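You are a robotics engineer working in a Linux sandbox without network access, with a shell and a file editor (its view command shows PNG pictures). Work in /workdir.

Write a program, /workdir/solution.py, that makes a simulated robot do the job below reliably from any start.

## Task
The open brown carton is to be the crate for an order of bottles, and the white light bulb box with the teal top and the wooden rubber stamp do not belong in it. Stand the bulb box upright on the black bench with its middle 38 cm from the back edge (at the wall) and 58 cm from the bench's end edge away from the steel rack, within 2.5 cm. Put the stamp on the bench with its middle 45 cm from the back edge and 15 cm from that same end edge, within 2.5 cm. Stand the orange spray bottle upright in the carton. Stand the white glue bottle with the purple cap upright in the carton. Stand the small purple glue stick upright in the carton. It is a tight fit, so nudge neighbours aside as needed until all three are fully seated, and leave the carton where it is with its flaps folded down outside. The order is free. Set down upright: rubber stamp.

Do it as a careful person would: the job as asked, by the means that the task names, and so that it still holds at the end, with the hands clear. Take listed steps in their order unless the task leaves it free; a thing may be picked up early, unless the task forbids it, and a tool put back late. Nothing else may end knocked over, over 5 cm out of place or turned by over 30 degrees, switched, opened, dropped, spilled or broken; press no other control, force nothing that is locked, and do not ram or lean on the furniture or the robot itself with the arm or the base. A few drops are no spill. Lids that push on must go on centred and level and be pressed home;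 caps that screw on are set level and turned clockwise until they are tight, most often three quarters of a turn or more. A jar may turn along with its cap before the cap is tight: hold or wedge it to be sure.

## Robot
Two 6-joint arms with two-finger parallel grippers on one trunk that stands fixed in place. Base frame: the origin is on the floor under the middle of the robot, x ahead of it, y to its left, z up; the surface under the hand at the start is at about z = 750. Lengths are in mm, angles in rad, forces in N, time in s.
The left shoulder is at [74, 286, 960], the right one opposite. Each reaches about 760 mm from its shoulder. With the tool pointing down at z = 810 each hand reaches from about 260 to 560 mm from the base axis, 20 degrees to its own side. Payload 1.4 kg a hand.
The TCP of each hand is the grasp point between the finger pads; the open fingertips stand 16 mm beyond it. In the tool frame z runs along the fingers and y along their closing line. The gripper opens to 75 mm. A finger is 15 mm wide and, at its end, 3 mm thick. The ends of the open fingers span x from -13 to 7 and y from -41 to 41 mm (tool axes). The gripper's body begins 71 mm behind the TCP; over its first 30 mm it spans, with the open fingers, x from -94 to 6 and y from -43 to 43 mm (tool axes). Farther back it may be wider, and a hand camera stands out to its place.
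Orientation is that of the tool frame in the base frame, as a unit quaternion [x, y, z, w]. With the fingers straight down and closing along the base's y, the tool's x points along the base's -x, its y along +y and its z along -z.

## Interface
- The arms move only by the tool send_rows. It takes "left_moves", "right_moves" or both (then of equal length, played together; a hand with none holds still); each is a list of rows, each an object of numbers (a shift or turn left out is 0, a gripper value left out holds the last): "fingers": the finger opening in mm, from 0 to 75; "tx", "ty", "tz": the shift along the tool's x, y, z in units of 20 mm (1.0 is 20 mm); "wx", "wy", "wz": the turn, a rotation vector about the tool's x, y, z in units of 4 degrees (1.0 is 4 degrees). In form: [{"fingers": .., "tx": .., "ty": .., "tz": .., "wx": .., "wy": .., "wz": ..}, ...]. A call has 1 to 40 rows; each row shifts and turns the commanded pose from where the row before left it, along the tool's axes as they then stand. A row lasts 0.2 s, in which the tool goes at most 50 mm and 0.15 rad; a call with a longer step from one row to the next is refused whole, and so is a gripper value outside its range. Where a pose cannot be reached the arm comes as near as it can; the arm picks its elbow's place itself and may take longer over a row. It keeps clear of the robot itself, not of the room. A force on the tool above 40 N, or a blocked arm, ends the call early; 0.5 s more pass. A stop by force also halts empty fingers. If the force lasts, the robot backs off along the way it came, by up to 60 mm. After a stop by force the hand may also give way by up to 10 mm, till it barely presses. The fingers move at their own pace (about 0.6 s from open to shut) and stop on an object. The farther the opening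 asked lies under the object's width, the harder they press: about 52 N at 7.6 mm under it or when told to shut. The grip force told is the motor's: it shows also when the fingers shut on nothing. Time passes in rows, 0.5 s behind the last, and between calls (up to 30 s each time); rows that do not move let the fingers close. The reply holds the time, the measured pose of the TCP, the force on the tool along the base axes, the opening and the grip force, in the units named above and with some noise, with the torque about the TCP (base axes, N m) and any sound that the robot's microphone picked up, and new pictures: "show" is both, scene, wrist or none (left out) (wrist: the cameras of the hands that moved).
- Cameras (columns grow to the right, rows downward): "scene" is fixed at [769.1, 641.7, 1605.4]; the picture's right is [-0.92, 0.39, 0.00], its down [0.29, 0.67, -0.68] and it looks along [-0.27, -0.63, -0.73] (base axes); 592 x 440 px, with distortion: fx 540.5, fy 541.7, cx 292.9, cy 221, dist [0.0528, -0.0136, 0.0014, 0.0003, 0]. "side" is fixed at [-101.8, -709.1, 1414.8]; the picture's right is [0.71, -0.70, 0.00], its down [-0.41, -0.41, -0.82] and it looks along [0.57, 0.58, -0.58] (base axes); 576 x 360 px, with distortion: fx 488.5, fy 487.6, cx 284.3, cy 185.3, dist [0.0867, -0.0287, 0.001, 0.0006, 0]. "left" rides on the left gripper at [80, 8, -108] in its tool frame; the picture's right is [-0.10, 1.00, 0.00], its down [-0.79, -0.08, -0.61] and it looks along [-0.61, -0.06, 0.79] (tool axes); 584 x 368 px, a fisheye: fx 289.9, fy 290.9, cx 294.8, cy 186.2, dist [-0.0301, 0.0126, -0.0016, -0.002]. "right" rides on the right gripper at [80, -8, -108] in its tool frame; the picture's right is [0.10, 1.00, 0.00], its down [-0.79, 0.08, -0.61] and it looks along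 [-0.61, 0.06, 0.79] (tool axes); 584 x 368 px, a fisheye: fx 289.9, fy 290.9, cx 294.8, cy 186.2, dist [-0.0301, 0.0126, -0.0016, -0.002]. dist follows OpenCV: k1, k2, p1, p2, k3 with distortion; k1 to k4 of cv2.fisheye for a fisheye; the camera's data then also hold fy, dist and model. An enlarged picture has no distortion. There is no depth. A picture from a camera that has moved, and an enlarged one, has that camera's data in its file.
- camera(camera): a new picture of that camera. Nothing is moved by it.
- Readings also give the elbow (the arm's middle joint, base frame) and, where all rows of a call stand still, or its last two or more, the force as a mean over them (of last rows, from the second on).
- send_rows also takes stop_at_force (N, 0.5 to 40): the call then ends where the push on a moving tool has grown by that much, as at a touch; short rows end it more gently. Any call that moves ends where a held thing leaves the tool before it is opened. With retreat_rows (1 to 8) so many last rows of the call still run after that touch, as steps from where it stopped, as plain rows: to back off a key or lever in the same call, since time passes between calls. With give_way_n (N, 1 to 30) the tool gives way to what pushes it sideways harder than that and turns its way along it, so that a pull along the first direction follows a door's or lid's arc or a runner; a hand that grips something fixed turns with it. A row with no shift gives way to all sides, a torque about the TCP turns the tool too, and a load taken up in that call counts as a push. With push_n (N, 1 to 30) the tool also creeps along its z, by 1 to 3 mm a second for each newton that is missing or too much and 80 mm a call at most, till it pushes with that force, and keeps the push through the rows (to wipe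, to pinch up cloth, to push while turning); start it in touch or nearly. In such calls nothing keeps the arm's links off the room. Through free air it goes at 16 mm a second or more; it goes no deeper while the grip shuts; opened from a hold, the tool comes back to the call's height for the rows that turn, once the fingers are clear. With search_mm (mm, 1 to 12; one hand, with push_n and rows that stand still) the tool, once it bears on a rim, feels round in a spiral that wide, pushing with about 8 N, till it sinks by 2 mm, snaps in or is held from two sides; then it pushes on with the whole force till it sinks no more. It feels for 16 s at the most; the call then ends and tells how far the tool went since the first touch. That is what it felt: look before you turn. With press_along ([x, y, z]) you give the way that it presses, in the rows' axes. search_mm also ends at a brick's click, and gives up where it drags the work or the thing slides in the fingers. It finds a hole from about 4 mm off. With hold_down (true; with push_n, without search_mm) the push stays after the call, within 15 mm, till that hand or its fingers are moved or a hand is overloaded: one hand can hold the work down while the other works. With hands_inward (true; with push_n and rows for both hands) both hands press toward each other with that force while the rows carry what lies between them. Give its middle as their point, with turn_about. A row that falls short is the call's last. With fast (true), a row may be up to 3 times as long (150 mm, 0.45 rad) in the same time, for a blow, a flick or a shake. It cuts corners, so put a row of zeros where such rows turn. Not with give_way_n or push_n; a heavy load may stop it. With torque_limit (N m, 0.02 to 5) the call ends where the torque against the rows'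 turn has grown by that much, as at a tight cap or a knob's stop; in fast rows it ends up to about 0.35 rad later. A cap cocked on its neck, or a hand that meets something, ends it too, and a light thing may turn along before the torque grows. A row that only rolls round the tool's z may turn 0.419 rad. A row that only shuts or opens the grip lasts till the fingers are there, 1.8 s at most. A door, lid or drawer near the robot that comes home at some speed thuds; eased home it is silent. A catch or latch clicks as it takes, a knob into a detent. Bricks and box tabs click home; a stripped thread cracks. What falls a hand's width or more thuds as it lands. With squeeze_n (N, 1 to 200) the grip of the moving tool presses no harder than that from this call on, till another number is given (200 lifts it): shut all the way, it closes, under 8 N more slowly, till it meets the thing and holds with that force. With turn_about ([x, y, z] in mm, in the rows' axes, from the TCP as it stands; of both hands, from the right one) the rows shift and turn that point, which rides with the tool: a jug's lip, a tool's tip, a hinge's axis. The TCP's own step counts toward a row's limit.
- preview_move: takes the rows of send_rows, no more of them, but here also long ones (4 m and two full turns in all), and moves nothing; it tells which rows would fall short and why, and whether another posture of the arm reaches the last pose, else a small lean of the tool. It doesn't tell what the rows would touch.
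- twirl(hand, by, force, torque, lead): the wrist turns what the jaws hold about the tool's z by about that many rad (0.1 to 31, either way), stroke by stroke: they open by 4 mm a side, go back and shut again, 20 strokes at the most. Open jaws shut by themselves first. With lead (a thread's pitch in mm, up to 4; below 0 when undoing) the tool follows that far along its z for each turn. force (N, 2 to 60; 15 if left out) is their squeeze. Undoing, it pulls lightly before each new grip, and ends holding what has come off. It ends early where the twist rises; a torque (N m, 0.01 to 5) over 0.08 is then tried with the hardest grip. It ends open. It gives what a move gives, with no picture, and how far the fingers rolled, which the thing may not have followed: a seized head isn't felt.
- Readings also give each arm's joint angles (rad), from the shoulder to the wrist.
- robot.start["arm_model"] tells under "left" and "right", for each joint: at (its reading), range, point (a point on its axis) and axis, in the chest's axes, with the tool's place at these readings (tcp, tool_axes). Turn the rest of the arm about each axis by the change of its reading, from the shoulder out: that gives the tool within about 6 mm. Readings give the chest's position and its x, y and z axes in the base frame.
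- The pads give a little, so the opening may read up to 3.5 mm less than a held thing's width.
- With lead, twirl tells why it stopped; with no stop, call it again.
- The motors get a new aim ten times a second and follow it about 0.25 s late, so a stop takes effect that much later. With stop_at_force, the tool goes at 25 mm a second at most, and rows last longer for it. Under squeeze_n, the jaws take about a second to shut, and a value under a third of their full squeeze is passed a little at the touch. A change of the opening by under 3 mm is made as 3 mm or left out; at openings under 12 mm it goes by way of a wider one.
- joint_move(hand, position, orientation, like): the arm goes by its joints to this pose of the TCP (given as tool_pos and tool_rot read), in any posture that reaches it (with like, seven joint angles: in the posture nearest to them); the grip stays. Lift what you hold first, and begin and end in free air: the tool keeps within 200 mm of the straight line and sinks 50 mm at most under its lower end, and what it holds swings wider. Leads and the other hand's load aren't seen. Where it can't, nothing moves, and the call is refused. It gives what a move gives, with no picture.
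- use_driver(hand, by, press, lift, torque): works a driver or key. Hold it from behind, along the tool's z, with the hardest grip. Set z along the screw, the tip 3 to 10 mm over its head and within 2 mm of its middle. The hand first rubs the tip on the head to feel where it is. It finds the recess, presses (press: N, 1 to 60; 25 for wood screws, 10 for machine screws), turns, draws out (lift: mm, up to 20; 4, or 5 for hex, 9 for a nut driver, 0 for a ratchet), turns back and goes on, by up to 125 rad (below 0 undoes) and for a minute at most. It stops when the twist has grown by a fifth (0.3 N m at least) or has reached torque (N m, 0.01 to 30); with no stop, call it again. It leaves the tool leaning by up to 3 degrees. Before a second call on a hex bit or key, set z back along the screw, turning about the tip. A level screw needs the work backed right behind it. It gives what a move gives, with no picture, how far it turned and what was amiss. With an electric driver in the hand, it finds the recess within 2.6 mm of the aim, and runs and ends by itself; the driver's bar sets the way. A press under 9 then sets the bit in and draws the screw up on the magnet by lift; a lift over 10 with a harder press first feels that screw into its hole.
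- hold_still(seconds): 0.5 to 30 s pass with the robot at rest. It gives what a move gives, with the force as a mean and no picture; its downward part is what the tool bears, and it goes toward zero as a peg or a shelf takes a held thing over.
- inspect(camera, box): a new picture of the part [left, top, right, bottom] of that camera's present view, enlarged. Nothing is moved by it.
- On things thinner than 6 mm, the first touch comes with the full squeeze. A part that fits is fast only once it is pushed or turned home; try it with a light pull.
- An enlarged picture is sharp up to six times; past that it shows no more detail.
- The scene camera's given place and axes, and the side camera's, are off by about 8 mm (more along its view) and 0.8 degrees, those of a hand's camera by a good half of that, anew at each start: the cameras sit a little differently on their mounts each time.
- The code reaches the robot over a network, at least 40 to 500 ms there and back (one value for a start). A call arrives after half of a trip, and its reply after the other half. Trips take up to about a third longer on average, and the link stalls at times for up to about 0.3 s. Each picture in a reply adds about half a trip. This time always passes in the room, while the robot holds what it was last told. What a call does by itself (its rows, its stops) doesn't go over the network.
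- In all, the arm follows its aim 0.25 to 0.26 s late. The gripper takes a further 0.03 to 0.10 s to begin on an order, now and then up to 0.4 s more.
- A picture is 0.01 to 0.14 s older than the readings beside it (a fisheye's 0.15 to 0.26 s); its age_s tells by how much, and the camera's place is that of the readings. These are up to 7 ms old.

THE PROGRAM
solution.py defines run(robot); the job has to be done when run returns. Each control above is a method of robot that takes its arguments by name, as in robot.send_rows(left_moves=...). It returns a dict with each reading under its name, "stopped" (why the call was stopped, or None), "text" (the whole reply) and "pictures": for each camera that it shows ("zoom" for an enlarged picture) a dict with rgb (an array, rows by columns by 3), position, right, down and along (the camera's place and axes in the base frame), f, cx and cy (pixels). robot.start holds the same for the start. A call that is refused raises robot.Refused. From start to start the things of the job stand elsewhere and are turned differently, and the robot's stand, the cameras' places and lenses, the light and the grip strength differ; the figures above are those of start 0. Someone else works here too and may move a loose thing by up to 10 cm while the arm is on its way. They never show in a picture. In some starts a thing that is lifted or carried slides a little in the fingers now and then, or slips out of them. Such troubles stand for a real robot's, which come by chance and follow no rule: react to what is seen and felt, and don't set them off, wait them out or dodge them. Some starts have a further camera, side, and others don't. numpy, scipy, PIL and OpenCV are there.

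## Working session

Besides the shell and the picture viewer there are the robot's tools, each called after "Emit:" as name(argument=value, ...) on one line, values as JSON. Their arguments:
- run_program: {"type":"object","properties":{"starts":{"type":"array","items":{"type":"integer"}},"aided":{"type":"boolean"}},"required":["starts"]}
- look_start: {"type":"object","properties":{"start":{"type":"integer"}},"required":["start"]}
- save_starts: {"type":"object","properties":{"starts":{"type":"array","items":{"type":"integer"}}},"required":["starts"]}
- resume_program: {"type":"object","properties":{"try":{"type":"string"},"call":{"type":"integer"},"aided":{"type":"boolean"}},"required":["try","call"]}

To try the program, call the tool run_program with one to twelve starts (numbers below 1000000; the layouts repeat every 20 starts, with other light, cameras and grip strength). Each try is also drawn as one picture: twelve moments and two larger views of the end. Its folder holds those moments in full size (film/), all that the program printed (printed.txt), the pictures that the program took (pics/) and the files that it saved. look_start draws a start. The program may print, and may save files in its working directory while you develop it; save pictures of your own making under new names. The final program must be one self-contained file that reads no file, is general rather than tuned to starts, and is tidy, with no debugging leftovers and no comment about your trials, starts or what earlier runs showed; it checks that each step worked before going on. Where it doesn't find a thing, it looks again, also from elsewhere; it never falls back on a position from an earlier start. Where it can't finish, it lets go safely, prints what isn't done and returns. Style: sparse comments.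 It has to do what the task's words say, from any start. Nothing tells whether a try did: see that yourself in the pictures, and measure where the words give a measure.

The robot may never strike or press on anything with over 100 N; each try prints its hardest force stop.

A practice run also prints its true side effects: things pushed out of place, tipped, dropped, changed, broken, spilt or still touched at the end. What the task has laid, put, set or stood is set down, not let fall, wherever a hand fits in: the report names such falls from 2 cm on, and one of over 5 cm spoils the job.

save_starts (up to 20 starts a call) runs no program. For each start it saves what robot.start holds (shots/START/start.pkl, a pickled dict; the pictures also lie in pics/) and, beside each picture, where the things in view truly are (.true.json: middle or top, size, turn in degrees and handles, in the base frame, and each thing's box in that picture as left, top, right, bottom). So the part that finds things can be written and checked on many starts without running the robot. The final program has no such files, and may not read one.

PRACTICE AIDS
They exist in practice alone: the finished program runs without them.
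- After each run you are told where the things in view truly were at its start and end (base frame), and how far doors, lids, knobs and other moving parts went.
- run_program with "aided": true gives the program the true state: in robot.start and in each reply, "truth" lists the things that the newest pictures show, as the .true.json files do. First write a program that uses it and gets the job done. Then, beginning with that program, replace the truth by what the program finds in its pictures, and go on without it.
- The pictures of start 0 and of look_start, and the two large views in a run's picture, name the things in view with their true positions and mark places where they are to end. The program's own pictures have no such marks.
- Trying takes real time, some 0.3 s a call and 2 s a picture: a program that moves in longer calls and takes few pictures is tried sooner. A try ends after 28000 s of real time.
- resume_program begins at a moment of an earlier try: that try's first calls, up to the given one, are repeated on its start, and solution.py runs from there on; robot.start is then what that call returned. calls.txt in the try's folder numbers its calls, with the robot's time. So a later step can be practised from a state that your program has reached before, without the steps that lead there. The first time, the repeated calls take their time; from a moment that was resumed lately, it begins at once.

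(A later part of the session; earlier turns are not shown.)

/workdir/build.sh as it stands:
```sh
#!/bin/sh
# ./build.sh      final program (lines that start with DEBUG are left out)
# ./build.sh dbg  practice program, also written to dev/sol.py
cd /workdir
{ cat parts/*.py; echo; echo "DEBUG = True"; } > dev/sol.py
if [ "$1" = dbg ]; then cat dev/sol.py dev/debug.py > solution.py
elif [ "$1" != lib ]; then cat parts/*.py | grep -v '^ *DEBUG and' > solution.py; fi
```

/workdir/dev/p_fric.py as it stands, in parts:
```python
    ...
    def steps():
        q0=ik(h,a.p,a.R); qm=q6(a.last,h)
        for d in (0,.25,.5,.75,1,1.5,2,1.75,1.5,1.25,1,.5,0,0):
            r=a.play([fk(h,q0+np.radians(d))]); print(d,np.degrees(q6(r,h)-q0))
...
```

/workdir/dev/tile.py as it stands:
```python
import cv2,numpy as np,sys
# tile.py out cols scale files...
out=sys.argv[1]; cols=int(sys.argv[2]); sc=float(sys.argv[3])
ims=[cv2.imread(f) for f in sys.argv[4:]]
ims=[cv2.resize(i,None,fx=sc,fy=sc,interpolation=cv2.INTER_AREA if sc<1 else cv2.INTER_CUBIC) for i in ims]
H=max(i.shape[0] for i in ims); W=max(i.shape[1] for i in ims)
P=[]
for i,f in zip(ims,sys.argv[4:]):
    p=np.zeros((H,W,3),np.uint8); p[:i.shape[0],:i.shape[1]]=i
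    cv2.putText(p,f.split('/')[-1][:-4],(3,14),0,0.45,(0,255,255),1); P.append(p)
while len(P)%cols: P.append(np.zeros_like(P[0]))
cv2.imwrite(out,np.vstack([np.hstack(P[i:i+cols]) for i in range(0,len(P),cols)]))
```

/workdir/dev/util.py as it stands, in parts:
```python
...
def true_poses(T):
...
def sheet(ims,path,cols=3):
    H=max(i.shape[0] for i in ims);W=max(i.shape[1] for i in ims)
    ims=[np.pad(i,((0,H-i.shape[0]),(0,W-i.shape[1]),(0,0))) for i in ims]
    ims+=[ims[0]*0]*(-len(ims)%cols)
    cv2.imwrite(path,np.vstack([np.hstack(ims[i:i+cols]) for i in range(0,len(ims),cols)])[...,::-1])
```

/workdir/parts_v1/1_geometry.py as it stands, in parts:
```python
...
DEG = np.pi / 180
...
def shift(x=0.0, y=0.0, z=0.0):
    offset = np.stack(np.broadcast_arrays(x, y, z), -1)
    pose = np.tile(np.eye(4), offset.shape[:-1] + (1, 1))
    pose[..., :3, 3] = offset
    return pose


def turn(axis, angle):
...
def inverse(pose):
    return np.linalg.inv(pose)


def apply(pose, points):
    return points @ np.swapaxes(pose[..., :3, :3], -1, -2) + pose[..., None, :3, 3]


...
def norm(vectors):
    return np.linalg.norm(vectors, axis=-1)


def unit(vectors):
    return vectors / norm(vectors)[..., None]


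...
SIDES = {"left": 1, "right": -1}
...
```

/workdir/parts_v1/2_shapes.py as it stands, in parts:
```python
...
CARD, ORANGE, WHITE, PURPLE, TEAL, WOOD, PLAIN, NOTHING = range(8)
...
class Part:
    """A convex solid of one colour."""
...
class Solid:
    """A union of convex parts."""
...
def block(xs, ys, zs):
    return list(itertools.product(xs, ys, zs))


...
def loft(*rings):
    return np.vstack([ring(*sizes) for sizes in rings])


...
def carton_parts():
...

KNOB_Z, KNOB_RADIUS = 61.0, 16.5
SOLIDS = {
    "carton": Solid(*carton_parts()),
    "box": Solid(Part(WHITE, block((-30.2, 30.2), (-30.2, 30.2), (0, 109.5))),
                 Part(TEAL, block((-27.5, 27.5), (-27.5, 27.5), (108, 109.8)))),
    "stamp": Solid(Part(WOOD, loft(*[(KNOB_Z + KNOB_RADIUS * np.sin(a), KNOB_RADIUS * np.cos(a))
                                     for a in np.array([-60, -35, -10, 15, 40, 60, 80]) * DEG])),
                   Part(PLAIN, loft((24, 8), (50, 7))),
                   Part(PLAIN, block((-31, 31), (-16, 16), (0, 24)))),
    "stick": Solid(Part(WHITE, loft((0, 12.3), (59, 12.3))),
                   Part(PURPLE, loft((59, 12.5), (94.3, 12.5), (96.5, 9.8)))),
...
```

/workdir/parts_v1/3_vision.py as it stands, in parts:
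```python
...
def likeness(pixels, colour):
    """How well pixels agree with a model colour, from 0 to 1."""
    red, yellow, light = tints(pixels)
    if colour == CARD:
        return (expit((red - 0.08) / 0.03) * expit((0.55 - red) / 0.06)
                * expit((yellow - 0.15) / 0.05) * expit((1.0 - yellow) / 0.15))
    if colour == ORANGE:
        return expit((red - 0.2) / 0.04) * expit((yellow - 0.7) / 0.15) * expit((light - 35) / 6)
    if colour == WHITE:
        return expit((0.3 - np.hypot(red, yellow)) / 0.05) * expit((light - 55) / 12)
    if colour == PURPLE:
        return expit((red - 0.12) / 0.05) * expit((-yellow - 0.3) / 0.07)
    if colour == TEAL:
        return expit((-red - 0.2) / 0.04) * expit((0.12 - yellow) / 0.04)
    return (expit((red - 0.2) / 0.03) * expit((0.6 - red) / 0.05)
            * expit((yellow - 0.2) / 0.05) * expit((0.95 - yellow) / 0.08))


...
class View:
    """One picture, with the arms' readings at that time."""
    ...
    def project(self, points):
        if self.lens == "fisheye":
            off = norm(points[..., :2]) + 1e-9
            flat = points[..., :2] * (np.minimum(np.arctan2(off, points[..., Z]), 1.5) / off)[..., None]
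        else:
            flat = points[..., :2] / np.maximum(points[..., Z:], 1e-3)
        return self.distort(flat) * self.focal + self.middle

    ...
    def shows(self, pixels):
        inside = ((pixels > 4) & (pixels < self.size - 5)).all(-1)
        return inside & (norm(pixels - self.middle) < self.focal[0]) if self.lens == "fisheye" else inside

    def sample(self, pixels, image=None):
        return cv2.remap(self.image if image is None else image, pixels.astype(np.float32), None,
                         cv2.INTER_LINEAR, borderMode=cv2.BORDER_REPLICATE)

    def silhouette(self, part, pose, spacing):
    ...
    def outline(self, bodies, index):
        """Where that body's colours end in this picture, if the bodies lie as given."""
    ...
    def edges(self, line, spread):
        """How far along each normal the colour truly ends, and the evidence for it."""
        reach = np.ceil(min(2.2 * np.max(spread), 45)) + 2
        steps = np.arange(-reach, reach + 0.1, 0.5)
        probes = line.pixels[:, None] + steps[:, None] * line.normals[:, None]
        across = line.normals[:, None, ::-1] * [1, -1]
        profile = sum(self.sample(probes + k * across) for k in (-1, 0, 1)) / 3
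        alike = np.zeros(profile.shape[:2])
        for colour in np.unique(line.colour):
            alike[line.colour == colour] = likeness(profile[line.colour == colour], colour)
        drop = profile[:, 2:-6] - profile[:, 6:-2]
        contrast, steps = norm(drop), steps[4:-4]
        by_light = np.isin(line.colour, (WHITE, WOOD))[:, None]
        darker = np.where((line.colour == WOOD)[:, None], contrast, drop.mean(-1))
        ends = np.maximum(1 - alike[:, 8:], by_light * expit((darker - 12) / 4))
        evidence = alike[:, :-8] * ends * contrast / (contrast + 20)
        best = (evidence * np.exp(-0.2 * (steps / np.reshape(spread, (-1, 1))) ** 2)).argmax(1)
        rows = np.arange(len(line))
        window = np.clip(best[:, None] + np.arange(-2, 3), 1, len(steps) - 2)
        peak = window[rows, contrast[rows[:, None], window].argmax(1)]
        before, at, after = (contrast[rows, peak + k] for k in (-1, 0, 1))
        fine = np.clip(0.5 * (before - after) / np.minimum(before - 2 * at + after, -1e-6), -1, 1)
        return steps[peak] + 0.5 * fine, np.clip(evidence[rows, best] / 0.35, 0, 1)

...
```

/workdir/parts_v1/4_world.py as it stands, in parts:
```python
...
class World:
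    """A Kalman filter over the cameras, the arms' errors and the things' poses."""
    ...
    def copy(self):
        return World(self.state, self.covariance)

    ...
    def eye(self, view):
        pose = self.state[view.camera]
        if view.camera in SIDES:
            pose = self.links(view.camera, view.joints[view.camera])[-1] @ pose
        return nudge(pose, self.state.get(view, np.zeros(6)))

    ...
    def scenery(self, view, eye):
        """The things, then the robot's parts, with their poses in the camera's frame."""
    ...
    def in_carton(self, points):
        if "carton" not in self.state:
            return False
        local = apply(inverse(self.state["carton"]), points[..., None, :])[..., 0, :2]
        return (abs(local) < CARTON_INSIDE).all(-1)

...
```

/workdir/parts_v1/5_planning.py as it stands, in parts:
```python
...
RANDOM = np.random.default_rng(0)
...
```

View /workdir/dev/t.png

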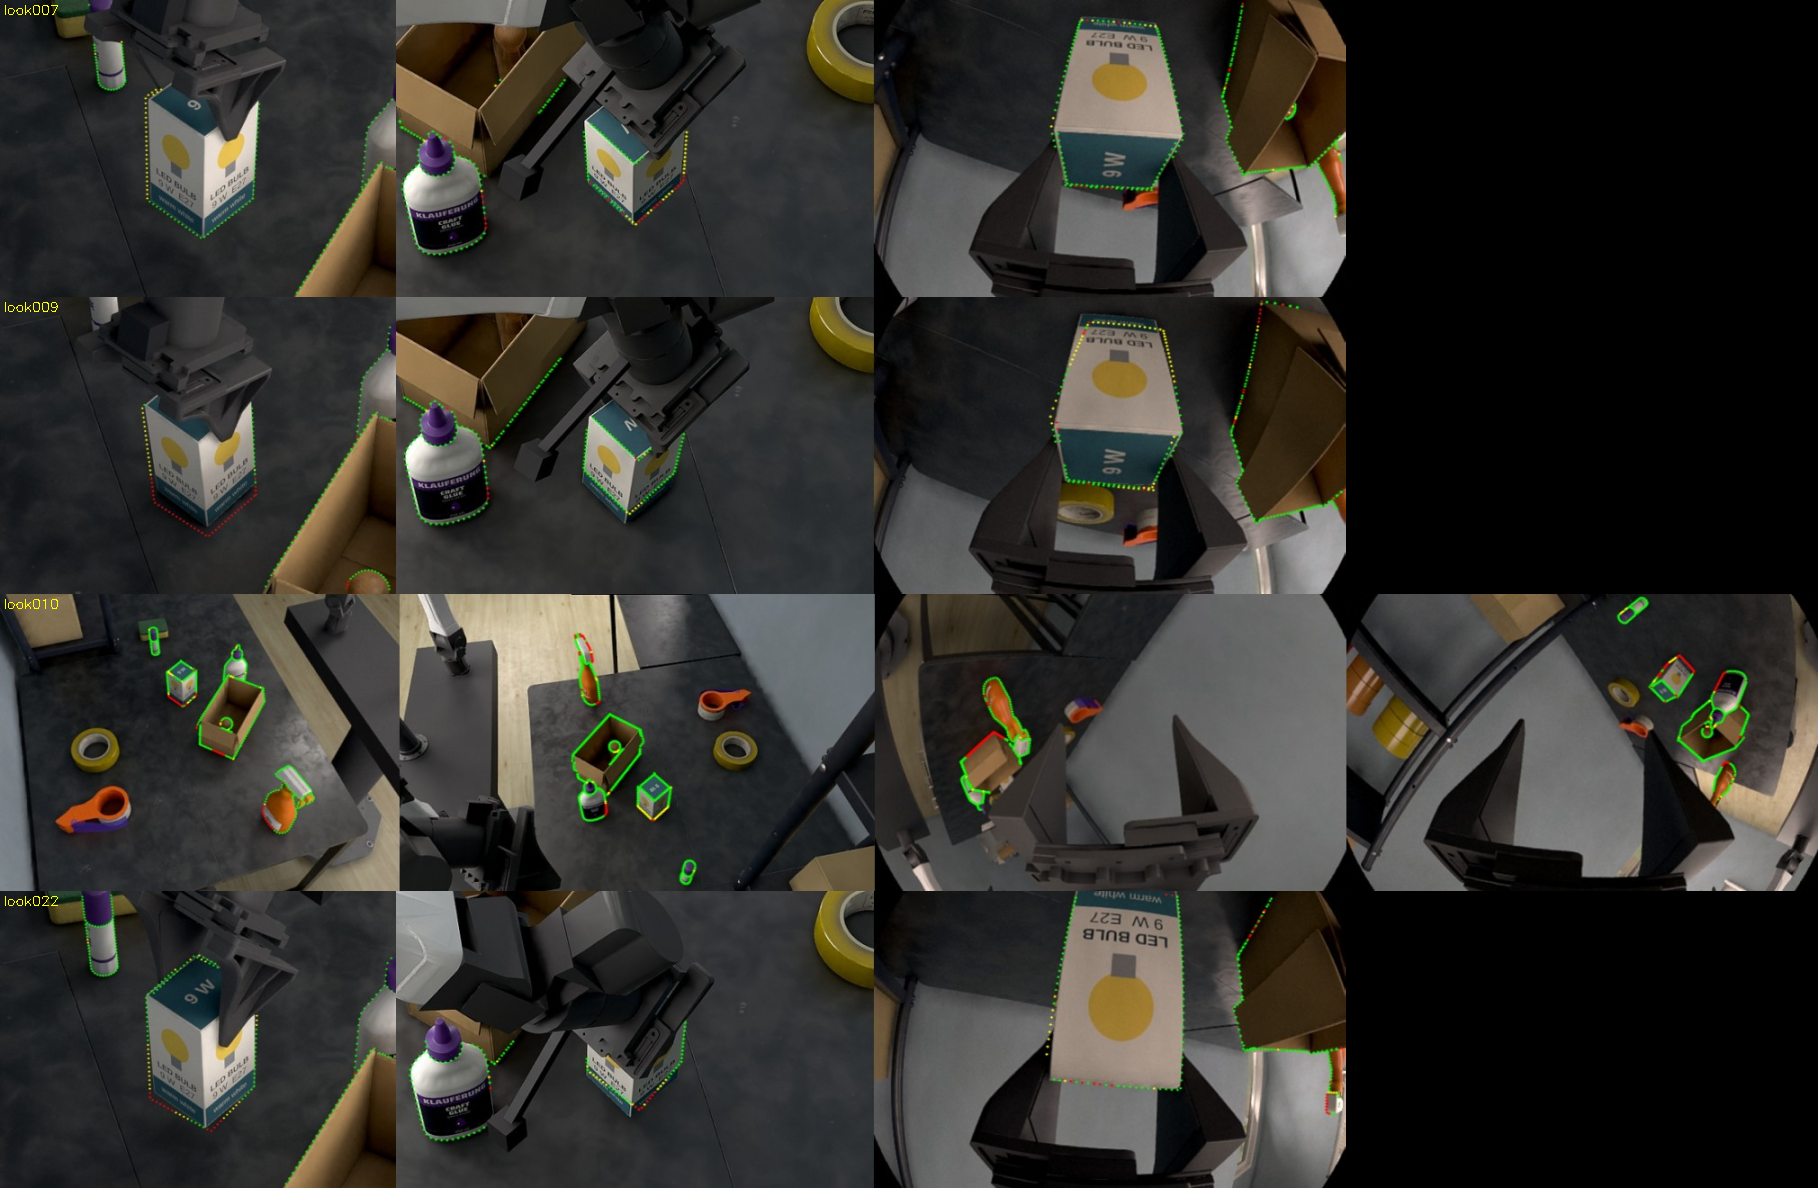

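```bash
cd /workdir && grep -n -B1 -m3 'guess stick' <(sed -n '/PLAN glue/,$p' runs/009_start22/printed.txt) | cut -c1-200; grep -A3 -B1 "#5[5-7] " runs/009_start22/printed.txt | cut -c1-200 | head -30; echo; sed -n '/PLAN stick left/,/PLAN glue/p' runs/009_start27/printed.txt | cut -c1-150 | grep -v look; python dev/tile.py dev/t.png 1 0.75 runs/009_start22/look058.jpg runs/009_start27/look04{7,8}.jpg runs/009_start27/look05{4,5}.jpg
```

```text
30-   look ['scene', 'side', 'left'] {'carton': 0.96, 'stamp': 1.0, 'stick': 0.49, 'glue': 0.51, 'spray': 0.89}
31:   guess stick [502.  78. 754.] 59 0 share 0.62 score 0.29
32:   guess stick [502.  78. 754.] 59 0 share 0.7 score 0.34
33:   guess stick [446. -46. 766.] 158 90 share 0.13 score 0.02
   guess stick [538. -25. 762.] -135 90 share 0.05 score -0.0
   #55 call 346 t=588 carton@[480. 100.] 45.0 off [10.1  6.5] | spray [ 1.   0.5 -0.4] y0 l0.2/0
   glide miss [ 0.6  0.2 -0.2] bias [ 0.2  -0.07  0.03  0.02  0.08 -0.05]
   look ['scene', 'side', 'left'] {'carton': 0.96, 'stamp': 1.0, 'stick': 0.53, 'glue': 0.51, 'spray': 0.87}
   #56 call 351 t=594 carton@[480. 100.] 45.0 off [10.1  6.5] | spray [ 0.9  0.5 -0.4] y0 l0.2/0
   glide miss [ 1.7 -0.9  2.1] bias [ 0.25 -0.06 -0.16  0.03  0.13  0.08]
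   look ['scene', 'side', 'left'] {'carton': 0.94, 'stamp': 1.0, 'stick': 0.52, 'glue': 0.51, 'spray': 0.84}
   #57 call 355 t=598 carton@[480. 100.] 45.0 off [10.1  6.5] | spray [ 0.9  0.5 -0.4] y0 l0.2/0
   shut 23.8
   look ['scene', 'side', 'left'] {'carton': 0.97, 'stick': 0.48, 'glue': 0.47, 'spray': 0.86}
   guess stick [500.  67. 753.] 50 10 share 0.68 score 0.32

PLAN stick left  0.8 2.1 tilt 48 [ 0.  0. 86.] [487.  78. 753.]
   #35 call 224 t=492 carton@[480. 100.] 45.0 off [-3.9  0.1] | stick [0.3 0.3 0.4] y0 l0.1/0
   glide miss [ 1.8 -1.6  2.5] bias [ 0.06  0.38 -1.09  0.62 -0.13  0.24]
   #36 call 229 t=498 carton@[480. 100.] 45.0 off [-3.9  0.1] | stick [0.4 0.4 0.4] y0 l0.1/0
   glide miss [ 0.7  0.1 -1.8] bias [ 0.09  0.56 -1.26  0.67  0.03  0.15]
   #37 call 233 t=502 carton@[480. 100.] 45.0 off [-3.9  0.1] | stick [0.4 0.5 0.4] y0 l0.1/0
   shut 23.6
   #38 call 239 t=512 carton@[480. 100.] 45.0 off [-4.   0.1] | stick [ 0.9 -0.4 -0.6] y0 l1.2/1
   #39 call 245 t=523 carton@[480. 100.] 45.0 off [-3.9  0.2] | stick [ 0.3  0.4 -0.3] y0 l2.1/2
   glide miss [ 0.7 -1.5 -1.3] bias [ 0.22  0.11 -0.98  0.44  0.17 -0.01]
   #40 call 250 t=528 carton@[480. 100.] 45.0 off [-4.   0.2] | stick [0.9 0.  0.2] y0 l0.2/0
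   glide miss [-0.3  0.2 -1.6] bias [ 0.18  0.13 -0.8   0.22  0.1   0.1 ]
   #41 call 255 t=535 carton@[480. 100.] 45.0 off [-3.9  0.2] | stick [ 0.3  0.4 -0.2] y0 l0.5/0
   glide miss [-0.4  0.2 -0.9] bias [ 0.16  0.21 -0.87  0.32  0.05  0.09]
   #42 call 260 t=541 carton@[480. 100.] 45.0 off [-3.9  0.2] | stick [ 0.1 -2.8 -2. ] y0 l0.2/1
   #43 call 265 t=550 carton@[480. 100.] 45.0 off [-3.9  0.2] | stick [ 0.8 -0.1 -0.4] y0 l0.5/1
   #44 call 270 t=555 carton@[480. 100.] 45.0 off [-4.   0.1] | stick [0.4 0.2 0.1] y0 l0.4/0
   glide miss [ 0.3 -1.9  2.9] bias [ 0.16  0.14 -1.26  0.5   0.08  0.1 ]
   #45 call 276 t=562 carton@[480. 100.] 45.0 off [-3.9  0.1] | stick [0.  0.4 0.4] y0 l0.1/0
   glide miss [0.5 0.7 0.6] bias [ 0.17  0.16 -1.13  0.61  0.18  0.05]
   #46 call 282 t=569 carton@[480. 100.] 45.0 off [-3.9  0.1] | stick [0.2 0.4 0.5] y0 l0.5/0
   glide miss [-1.1 -0.4 -1.6] bias [ 0.2   0.24 -1.1   0.61  0.18  0.19]
   #47 call 287 t=576 carton@[480. 100.] 45.0 off [-3.9  0.1] | stick [ 0.2 -0.6 -0.1] y0 l0.1/0
   guess stick [490.  77. 753.] 60 1 share 0.55 score 0.16
   guess stick [490.  77. 753.] 60 1 share 0.58 score 0.18
   guess stick [567.  24. 762.] -90 90 share 0.03 score 0.0
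   guess stick [561.  -6. 762.] -112 90 share 0.11 score 0.01
   guess stick [485. -59. 762.] 180 90 share 0.06 score 0.0
   guess stick [456. -46. 762.] 158 90 share 0.03 score 0.0
   guess stick [564.  56. 762.] -67 90 share 0.03 score 0.0
   #48 call 295 t=582 carton@[480. 100.] 45.0 off [-3.9  0.2] | stick [-0.1 -2.   3.4] y0 l15.2/1
   down [  1.3 -15.9   5.5] 15.2
   #49 call 300 t=589 carton@[480. 100.] 45.0 off [-3.9  0.2] | stick [-1.3 -4.   2.1] y0 l15.4/2
   down [  3.5 -18.2   4.2] 15.4
   #50 call 305 t=594 carton@[481.  99.] 45.0 off [-4.9  1.3] | stick [-0.5 -6.9 -0.3] y0 l15.3/3
   down [  6.8 -21.9   1.8] 15.3
   #51 call 315 t=620 carton@[481.  99.] 45.0 off [-5.2  0.9] | box [ 1.8 -0.7 -0.3] y0 l0.2/0 | stamp [ 0.6 -0.4 -1.2] y-43 l0.1/0 | stick [ 1.3 -1.6
PLAN glue right  0.4 1.5 tilt 32 [ -0.   2. 144.] [445.  69. 753.]
```

View /workdir/dev/t.png

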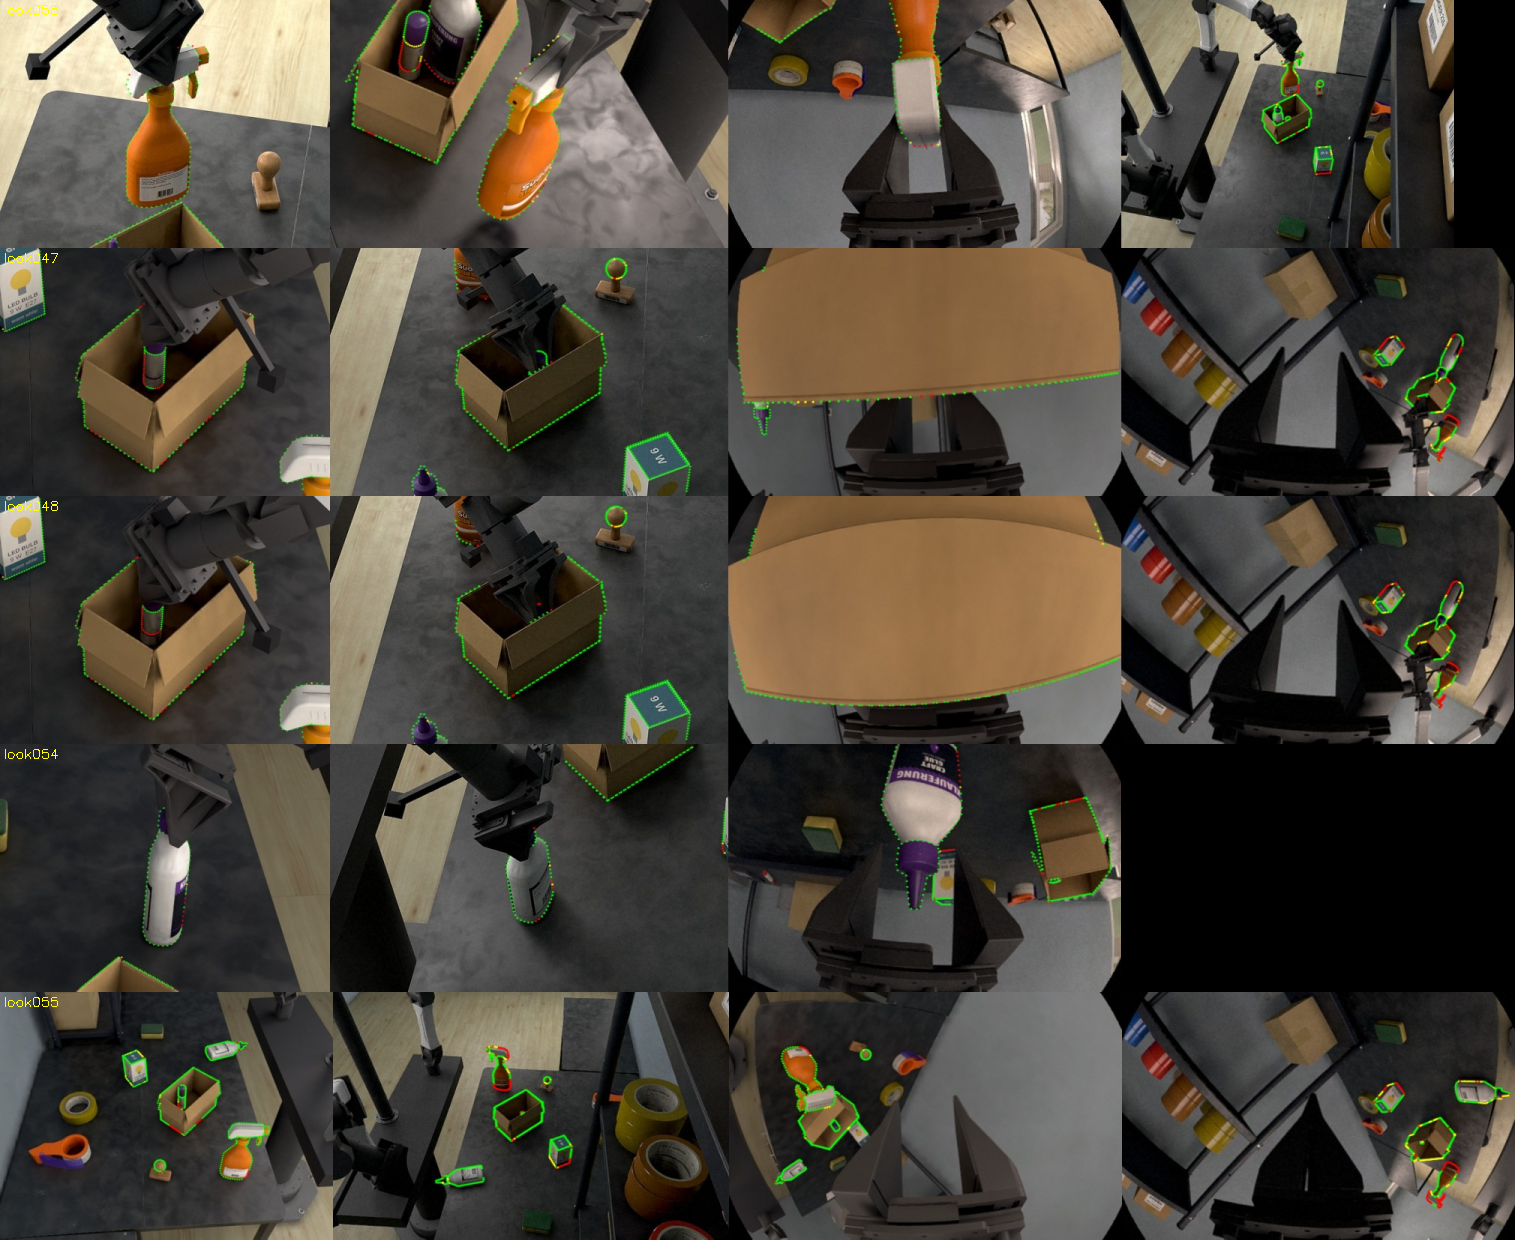

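```bash
cd /workdir && cat >> dev/util.py <<'EOF'
def unpack(d):
    v=View.__new__(View); v.__dict__.update(d); v.image=cv2.imdecode(d['image'],1).astype(np.float32); return v
def load(run):
    return pickle.load(open(f'/workdir/runs/{run}/log.pkl','rb'))
def truth_in(e,state):
    """true poses moved into the filter's frame (upright things only)"""
    T=true_poses([t for t in e['truth'].values()])
    off=(state['carton']-T['carton'])[:3,3]*[1,1,0]
    return {n:shift(*off)@P for n,P in T.items() if e['truth'][n].get('tilt',0)<3}
EOF
cat > dev/t_stamp.py <<'EOF'
from util import *
ims=[]
for run in ('008_start0','009_start22','009_start27','009_start29'):
    best=[]
    for e in load(run):
        if not e['n'] or 'stamp' not in e['after'] or e['hold']: continue
        w=World(e['after']); P=truth_in(e,e['after']).get('stamp')
        if P is None or w.in_carton(P[:3,3]): continue
        for d in e['views']:
            v=View.__new__(View); v.__dict__.update(d)
            px=v.project(apply(inverse(w.eye(v)),apply(P,SOLIDS['stamp'].corners)))
            if v.shows(px).all() and v.camera not in SIDES: best.append((np.ptp(px,axis=0).max(),v.camera,d,w,P))
    for cam in ('scene','side'):
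        c=[b for b in best if b[1]==cam]
        if not c: continue
        _,_,d,w,P=max(c,key=lambda b:b[0]); v=unpack(d); eye=w.eye(v)
        px=v.project(apply(inverse(eye),apply(P,SOLIDS['stamp'].corners))); m=(px.min(0)+px.max(0))/2; h=np.ptp(px,axis=0).max()*.62; s=170/h
        M=np.array([[s,0,170-s*m[0]],[0,s,170-s*m[1]]]); im=cv2.warpAffine(np.clip(v.image*1.4,0,255).astype(np.uint8),M,(340,340),flags=cv2.INTER_CUBIC)
        for part in SOLIDS['stamp'].parts:
            for p in v.silhouette(part,inverse(eye)@P,2.5)[1]: cv2.circle(im,tuple(int(x) for x in (M@[*p,1])*16),12,(0,255,0),-1,cv2.LINE_AA,4)
        ims.append(im)
sheet(ims,'t.png',4)
EOF
python - <<'EOF'
import re
p='/workdir/parts/2_shapes.py'; s=open(p).read()
s=s.replace('''    "box": Solid(Part(WHITE, block((-30.2, 30.2), (-30.2, 30.2), (0, 109.5))),
''','''    "box": Solid(Part(TEAL, block((-30.2, 30.2), (-30.2, 30.2), (0, 15))),
                 Part(WHITE, block((-30.2, 30.2), (-30.2, 30.2), (15, 109.5))),
''')
s=s.replace('''                   Part(PLAIN, loft((24, 8), (50, 7))),
                   Part(PLAIN, block((-31, 31), (-16, 16), (0, 24)))),''','''                   Part(WOOD, loft((20, 12), (32, 7))), Part(WOOD, loft((32, 7), (50, 8))),
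                   Part(WOOD, block((-31, 31), (-16, 16), (4, 20))),
                   Part(PLAIN, block((-30, 30), (-15, 15), (0, 4)))),''')
open(p,'w').write(s)
EOF
./build.sh lib; cd dev && python t_stamp.py
```

```text
(no output)
```

View /workdir/dev/t.png

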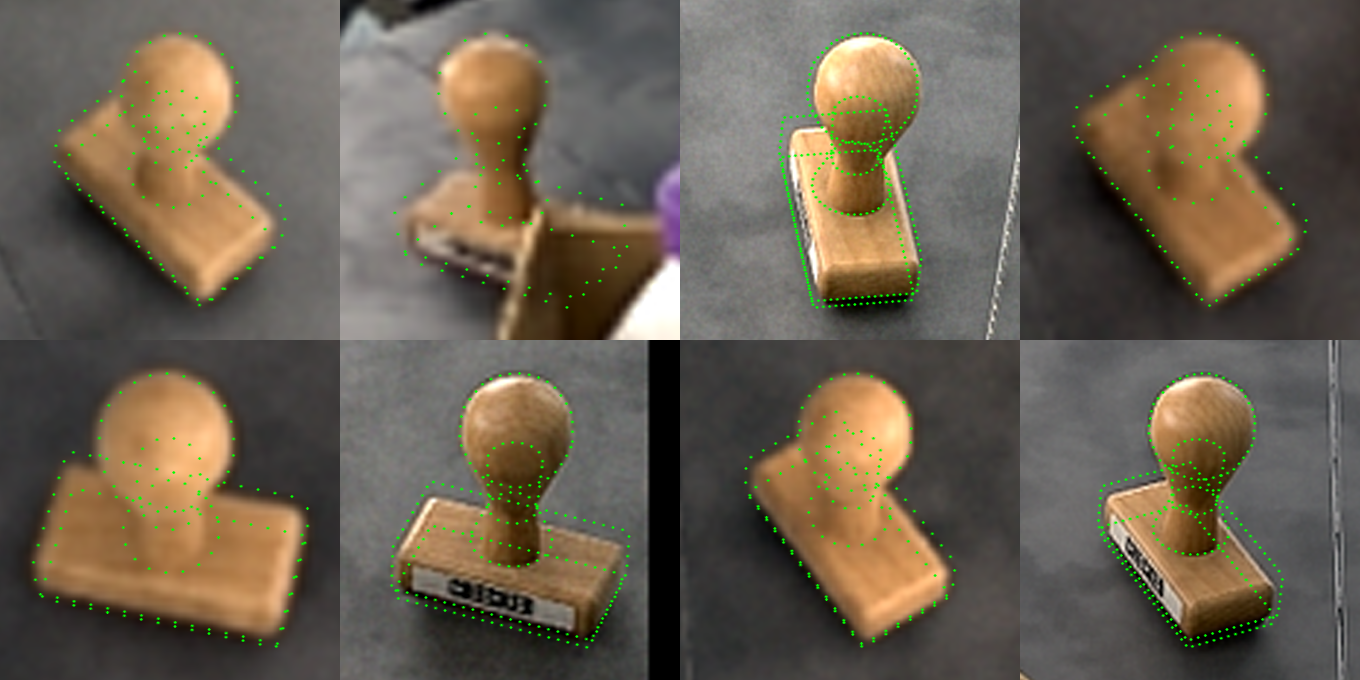

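```bash
cd /workdir/dev && cat > t_shape2.py <<'EOF'
from util import *
S=[];Bx=[]
for run in ('008_start0','009_start22','009_start27','009_start29'):
    for e in load(run)[::2]:
        if not e['n'] or e['hold']: continue
        w=World(e['after']); T=truth_in(e,e['after'])
        for n,L in (('stamp',S),('box',Bx)):
            P=T.get(n)
            if P is None or n not in w.state or w.in_carton(P[:3,3]): continue
            for d in e['views']:
                v=View.__new__(View); v.__dict__.update(d); eye=w.eye(v)
                px=v.project(apply(inverse(eye),apply(P,SOLIDS[n].corners)))
                if v.shows(px).all() and np.ptp(px,axis=0).max()>45: L.append((unpack(d),w,P,eye))
print(len(S),len(Bx))
prof=[]
for v,w,P,eye in Bx:
    for k in range(4):
        F=P@turn(Z,k*np.pi/2)
        if F[:3,0]@unit(eye[:3,3]-F[:3,3])<.45: continue
        zs=np.arange(-4,26,.5); pts=np.stack(np.broadcast_arrays(30.2,np.array([-26,-24,24,26])[:,None],zs),-1)
        c=v.sample(v.project(apply(inverse(eye)@F,pts))).mean(0)
        if c[-1].mean()>80: prof.append(c/c[-1].mean())
print(np.c_[zs,np.median(prof,0)][::2].T)
def make(p):
    hx,hy,z0,z1,ch,r0,rw,zw,r2,z2,R,zc,top=p
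    pts=[(sx*(hx-a),sy*(hy-b),z) for sx in(-1,1) for sy in(-1,1) for a,b,z in ((0,ch,z0),(ch,0,z0),(0,ch,z1-ch),(ch,0,z1-ch),(ch,ch,z1))]
    return Solid(Part(WOOD,loft((z2,r2),*[(zc+(top-zc)*np.sin(a),R*np.cos(a)) for a in np.array([-20,0,20,40,60,80])*DEG])),
        Part(WOOD,loft((z1,r0),(zw,rw))),Part(WOOD,loft((zw,rw),(z2,r2))),Part(WOOD,pts))
S=S[::max(1,len(S)//28)]
def cost(p,show=False):
    so=make(p); c=[];ev=[]
    for v,w,P,eye in S:
        B=w.scenery(v,eye); i=list(w.things).index('stamp'); B[i]=(so,inverse(eye)@P)
        l=v.outline(B,i)
        if len(l)<8: continue
        o,e=v.edges(l,2.5*v.focal[0]/l.depth); o=o*l.depth/v.focal[0]; ev+=list(e)
        c+=list(np.log1p((o[e>.6]/1.)**2))
    if show: print('evidence',np.mean(ev))
    return np.mean(c)
p=np.array([30.5,13,4,19,1.5,9,7,32,10,47,15.7,63,78.]); best=cost(p)
for st in (1,1,.5,.25):
    for i in range(len(p)):
        for s in (st,-st):
            q=p.copy(); q[i]+=s; c=cost(q)
            if c<best-1e-3: p,best=q,c; break
    print(best,p)
cost(p,True)
EOF
time python t_shape2.py
```

```text
13 92
[[-4.   -3.   -2.   -1.    0.    1.    2.    3.    4.    5.    6.    7.    8.    9.   10.   11.   12.   13.   14.   15.   16.   17.   18.   19.   20.   21.   22.
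  23.   24.   25.  ]
 [ 0.22  0.24  0.26  0.28  0.3   0.3   0.3   0.3   0.28  0.27  0.26  0.26  0.26  0.26  0.26  0.26  0.27  0.28  0.29  0.3   0.31  0.33  0.36  0.43  0.53  0.7   0.82
   0.94  1.01  1.06]
 [ 0.24  0.27  0.29  0.33  0.36  0.38  0.38  0.38  0.38  0.38  0.38  0.38  0.39  0.39  0.4   0.4   0.4   0.41  0.42  0.43  0.43  0.45  0.48  0.51  0.61  0.71  0.81
   0.9   0.95  0.99]
 [ 0.23  0.25  0.28  0.33  0.36  0.39  0.4   0.39  0.4   0.4   0.41  0.41  0.42  0.42  0.43  0.43  0.43  0.44  0.45  0.45  0.46  0.47  0.49  0.52  0.56  0.65  0.74
   0.84  0.89  0.91]]
0.71378650773332 [30.5 14.   3.  18.   1.5 10.   6.  32.  11.  48.  15.7 62.  77. ]
0.6676190388649679 [30.5 14.   3.  18.   1.5 10.   6.  32.  12.  47.  15.7 62.  78. ]
0.6006104624615205 [30.  14.5  3.  18.   2.  10.   6.  32.  12.  47.  15.7 61.5 78. ]
0.5922325296787478 [30.   14.5   3.   18.    1.75 10.    6.   32.   12.   46.75 15.7  61.5  78.  ]
evidence 0.9616743981384765
real	0m5.800s
user	0m5.634s
sys	0m0.263s
```

```bash
cd /workdir && python - <<'EOF'
p='/workdir/parts/2_shapes.py'; s=open(p).read()
a=s.index('KNOB_Z, KNOB_RADIUS'); b=s.index('    "stick": Solid(')
s=s[:a]+'''KNOB_Z, KNOB_RADIUS = 62.0, 15.8
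SOLIDS = {
    "carton": Solid(*carton_parts()),
    "box": Solid(Part(TEAL, block((-30.2, 30.2), (-30.2, 30.2), (0, 20.5))),
                 Part(WHITE, block((-30.2, 30.2), (-30.2, 30.2), (20.5, 109.5))),
                 Part(TEAL, block((-27.5, 27.5), (-27.5, 27.5), (108, 109.8)))),
    "stamp": Solid(Part(WOOD, loft((47, 11.5), *[(KNOB_Z + KNOB_RADIUS * np.sin(a), KNOB_RADIUS * np.cos(a))
                                                 for a in np.arange(-20, 81, 20) * DEG])),
                   Part(WOOD, loft((32, 6.5), (47, 11.5))),
                   Part(WOOD, loft((18, 10), (32, 6.5))),
                   Part(WOOD, loft((3, 30.3, 14.5, 12), (16.3, 30.3, 14.5, 12), (18, 28.6, 12.8, 12))),
                   Part(PLAIN, block((-28, 28), (-12.5, 12.5), (0, 3)))),
'''+s[b:]
open(p,'w').write(s)
EOF
./build.sh lib; cd dev; cat > t_share.py <<'EOF'
from util import *
import collections,os
runs=sys.argv[1:] or ['008_start0','009_start22','009_start27','009_start29','009_start33']
R=collections.defaultdict(list)
for run in runs:
    L=load(run)
    if run=='009_start33': L=L[:7]
    for e in L[::2]:
        if not e['n']: continue
        w=World(e['after']); T=truth_in(e,e['after'])
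        held=e['hold'] and e['hold']['name']
        for n in w.things:
            if n in T and n!='carton' and norm((T[n]-w.state[n])[:3,3])<12: w.state[n]=T[n]
        for d in e['views']:
            v=unpack(d); eye=v.pose if v.pose is not None else w.eye(v); B=w.scenery(v,eye)
            for i,n in enumerate(w.things):
                if n==held or n not in T or (n!='carton' and w.state[n] is not T[n]): continue
                res=[]
                for dx in (0,1):
                    B2=list(B); a=RANDOM.uniform(0,6.3); B2[i]=(SOLIDS[n],inverse(eye)@shift(dx*25*np.cos(a),dx*25*np.sin(a))@w.state[n])
                    l=v.outline(B2,i)
                    if len(l)<15: break
                    noise=np.hypot(.5,.5*v.focal[0]/l.depth); o,ev=v.edges(l,2.3*noise); f=ev*(abs(o)<2.5*noise)
                    res+=[f.mean(),(f*o/noise).sum()/(f.sum()+1e-9)]
                if len(res)==4: R[n,'in' if n!='carton' and w.in_carton(w.state[n][:3,3]) else 'out'].append(res)
for k in sorted(R):
    a=np.array(R[k]); print(k,len(a),'true p2,10,50',np.percentile(a[:,0],[2,10,50]),'bias',a[:,1].mean().round(2),' displaced p50,90,98',np.percentile(a[:,2],[50,90,98]))
EOF
time python t_share.py
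```

```text
('box', 'in') 35 true p2,10,50 [0.53 0.58 0.88] bias 0.31  displaced p50,90,98 [0.06 0.15 0.26]
('box', 'out') 265 true p2,10,50 [0.5  0.68 0.88] bias -0.13  displaced p50,90,98 [0.11 0.27 0.41]
('carton', 'out') 363 true p2,10,50 [0.62 0.76 0.9 ] bias -0.02  displaced p50,90,98 [0.07 0.25 0.4 ]
('glue', 'in') 48 true p2,10,50 [0.63 0.75 0.92] bias 0.04  displaced p50,90,98 [0.04 0.17 0.37]
('glue', 'out') 191 true p2,10,50 [0.55 0.65 0.84] bias -0.09  displaced p50,90,98 [0.09 0.17 0.29]
('spray', 'in') 12 true p2,10,50 [0.7  0.74 0.9 ] bias 0.12  displaced p50,90,98 [0.16 0.3  0.37]
('spray', 'out') 205 true p2,10,50 [0.34 0.51 0.81] bias -0.12  displaced p50,90,98 [0.09 0.24 0.38]
('stamp', 'in') 33 true p2,10,50 [0.29 0.44 0.91] bias 0.26  displaced p50,90,98 [0.16 0.3  0.38]
('stamp', 'out') 122 true p2,10,50 [0.27 0.65 0.9 ] bias -0.0  displaced p50,90,98 [0.17 0.29 0.37]
('stick', 'in') 25 true p2,10,50 [0.63 0.73 0.93] bias 0.26  displaced p50,90,98 [0.04 0.23 0.32]
('stick', 'out') 108 true p2,10,50 [0.5  0.78 0.94] bias 0.04  displaced p50,90,98 [0.05 0.17 0.37]
real	0m14.407s
user	0m13.972s
sys	0m0.602s
```

```bash
cd /workdir && python - <<'EOF'
p='/workdir/parts/3_vision.py'; s=open(p).read()
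s=s.replace("return expit((0.3 - np.hypot(red, yellow)) / 0.05) * expit((light - 55) / 12)","return expit((0.38 - np.hypot(red, yellow)) / 0.05) * expit((light - 28) / 6)")
s=s.replace('''        contrast, steps = norm(drop), steps[4:-4]
''','''        contrast, steps, scale = norm(drop), steps[4:-4], 3 + 0.1 * profile[:, 2:-6].mean(-1)
''')
s=s.replace("by_light * expit((darker - 12) / 4))","by_light * expit(3 * (darker / scale - 1.2)))")
s=s.replace("contrast / (contrast + 20)","contrast / (contrast + 1.7 * scale)")
s=s.replace("expit((yellow - 0.7) / 0.15) * expit((light - 35) / 6)","expit((yellow - 0.7) / 0.15) * expit((light - 18) / 4)")
open(p,'w').write(s)
EOF
./build.sh lib; cd dev; python t_share.py; cat t_find.py
```

```text
('box', 'in') 35 true p2,10,50 [0.56 0.63 0.89] bias 0.28  displaced p50,90,98 [0.06 0.16 0.26]
('box', 'out') 265 true p2,10,50 [0.51 0.69 0.91] bias -0.14  displaced p50,90,98 [0.13 0.3  0.43]
('carton', 'out') 363 true p2,10,50 [0.63 0.78 0.91] bias -0.02  displaced p50,90,98 [0.09 0.26 0.41]
('glue', 'in') 48 true p2,10,50 [0.67 0.78 0.94] bias 0.04  displaced p50,90,98 [0.06 0.19 0.4 ]
('glue', 'out') 191 true p2,10,50 [0.61 0.73 0.87] bias -0.08  displaced p50,90,98 [0.09 0.19 0.35]
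('spray', 'in') 12 true p2,10,50 [0.65 0.76 0.89] bias 0.12  displaced p50,90,98 [0.15 0.29 0.4 ]
('spray', 'out') 205 true p2,10,50 [0.33 0.55 0.82] bias -0.14  displaced p50,90,98 [0.08 0.23 0.37]
('stamp', 'in') 33 true p2,10,50 [0.3  0.48 0.95] bias 0.27  displaced p50,90,98 [0.22 0.36 0.5 ]
('stamp', 'out') 122 true p2,10,50 [0.27 0.64 0.9 ] bias 0.0  displaced p50,90,98 [0.16 0.28 0.37]
('stick', 'in') 25 true p2,10,50 [0.67 0.75 0.94] bias 0.28  displaced p50,90,98 [0.06 0.24 0.36]
('stick', 'out') 108 true p2,10,50 [0.49 0.83 0.96] bias 0.04  displaced p50,90,98 [0.07 0.17 0.4 ]
from util import *
sol.DEBUG=len(sys.argv)<4
ims=[]
for k in map(int,sys.argv[1:]):
    d,T=shot(k); w=World(); w.mount_cameras(d)
    V=[mkview('scene',d)]
    t0=time.time(); line=f'{k}:'
    for n in ('carton','spray','glue','stick','box'):
        ok=w.find(n,V); line+=f' {n} '+(str(err(n,w.state[n],T[n])[[0,1,3]].round().astype(int)) if ok else 'NOT FOUND')
    print(line,round(time.time()-t0,1)); ims.append(draw(w,V[0]))
sheet(ims,'t.png',min(4,len(ims)))
```

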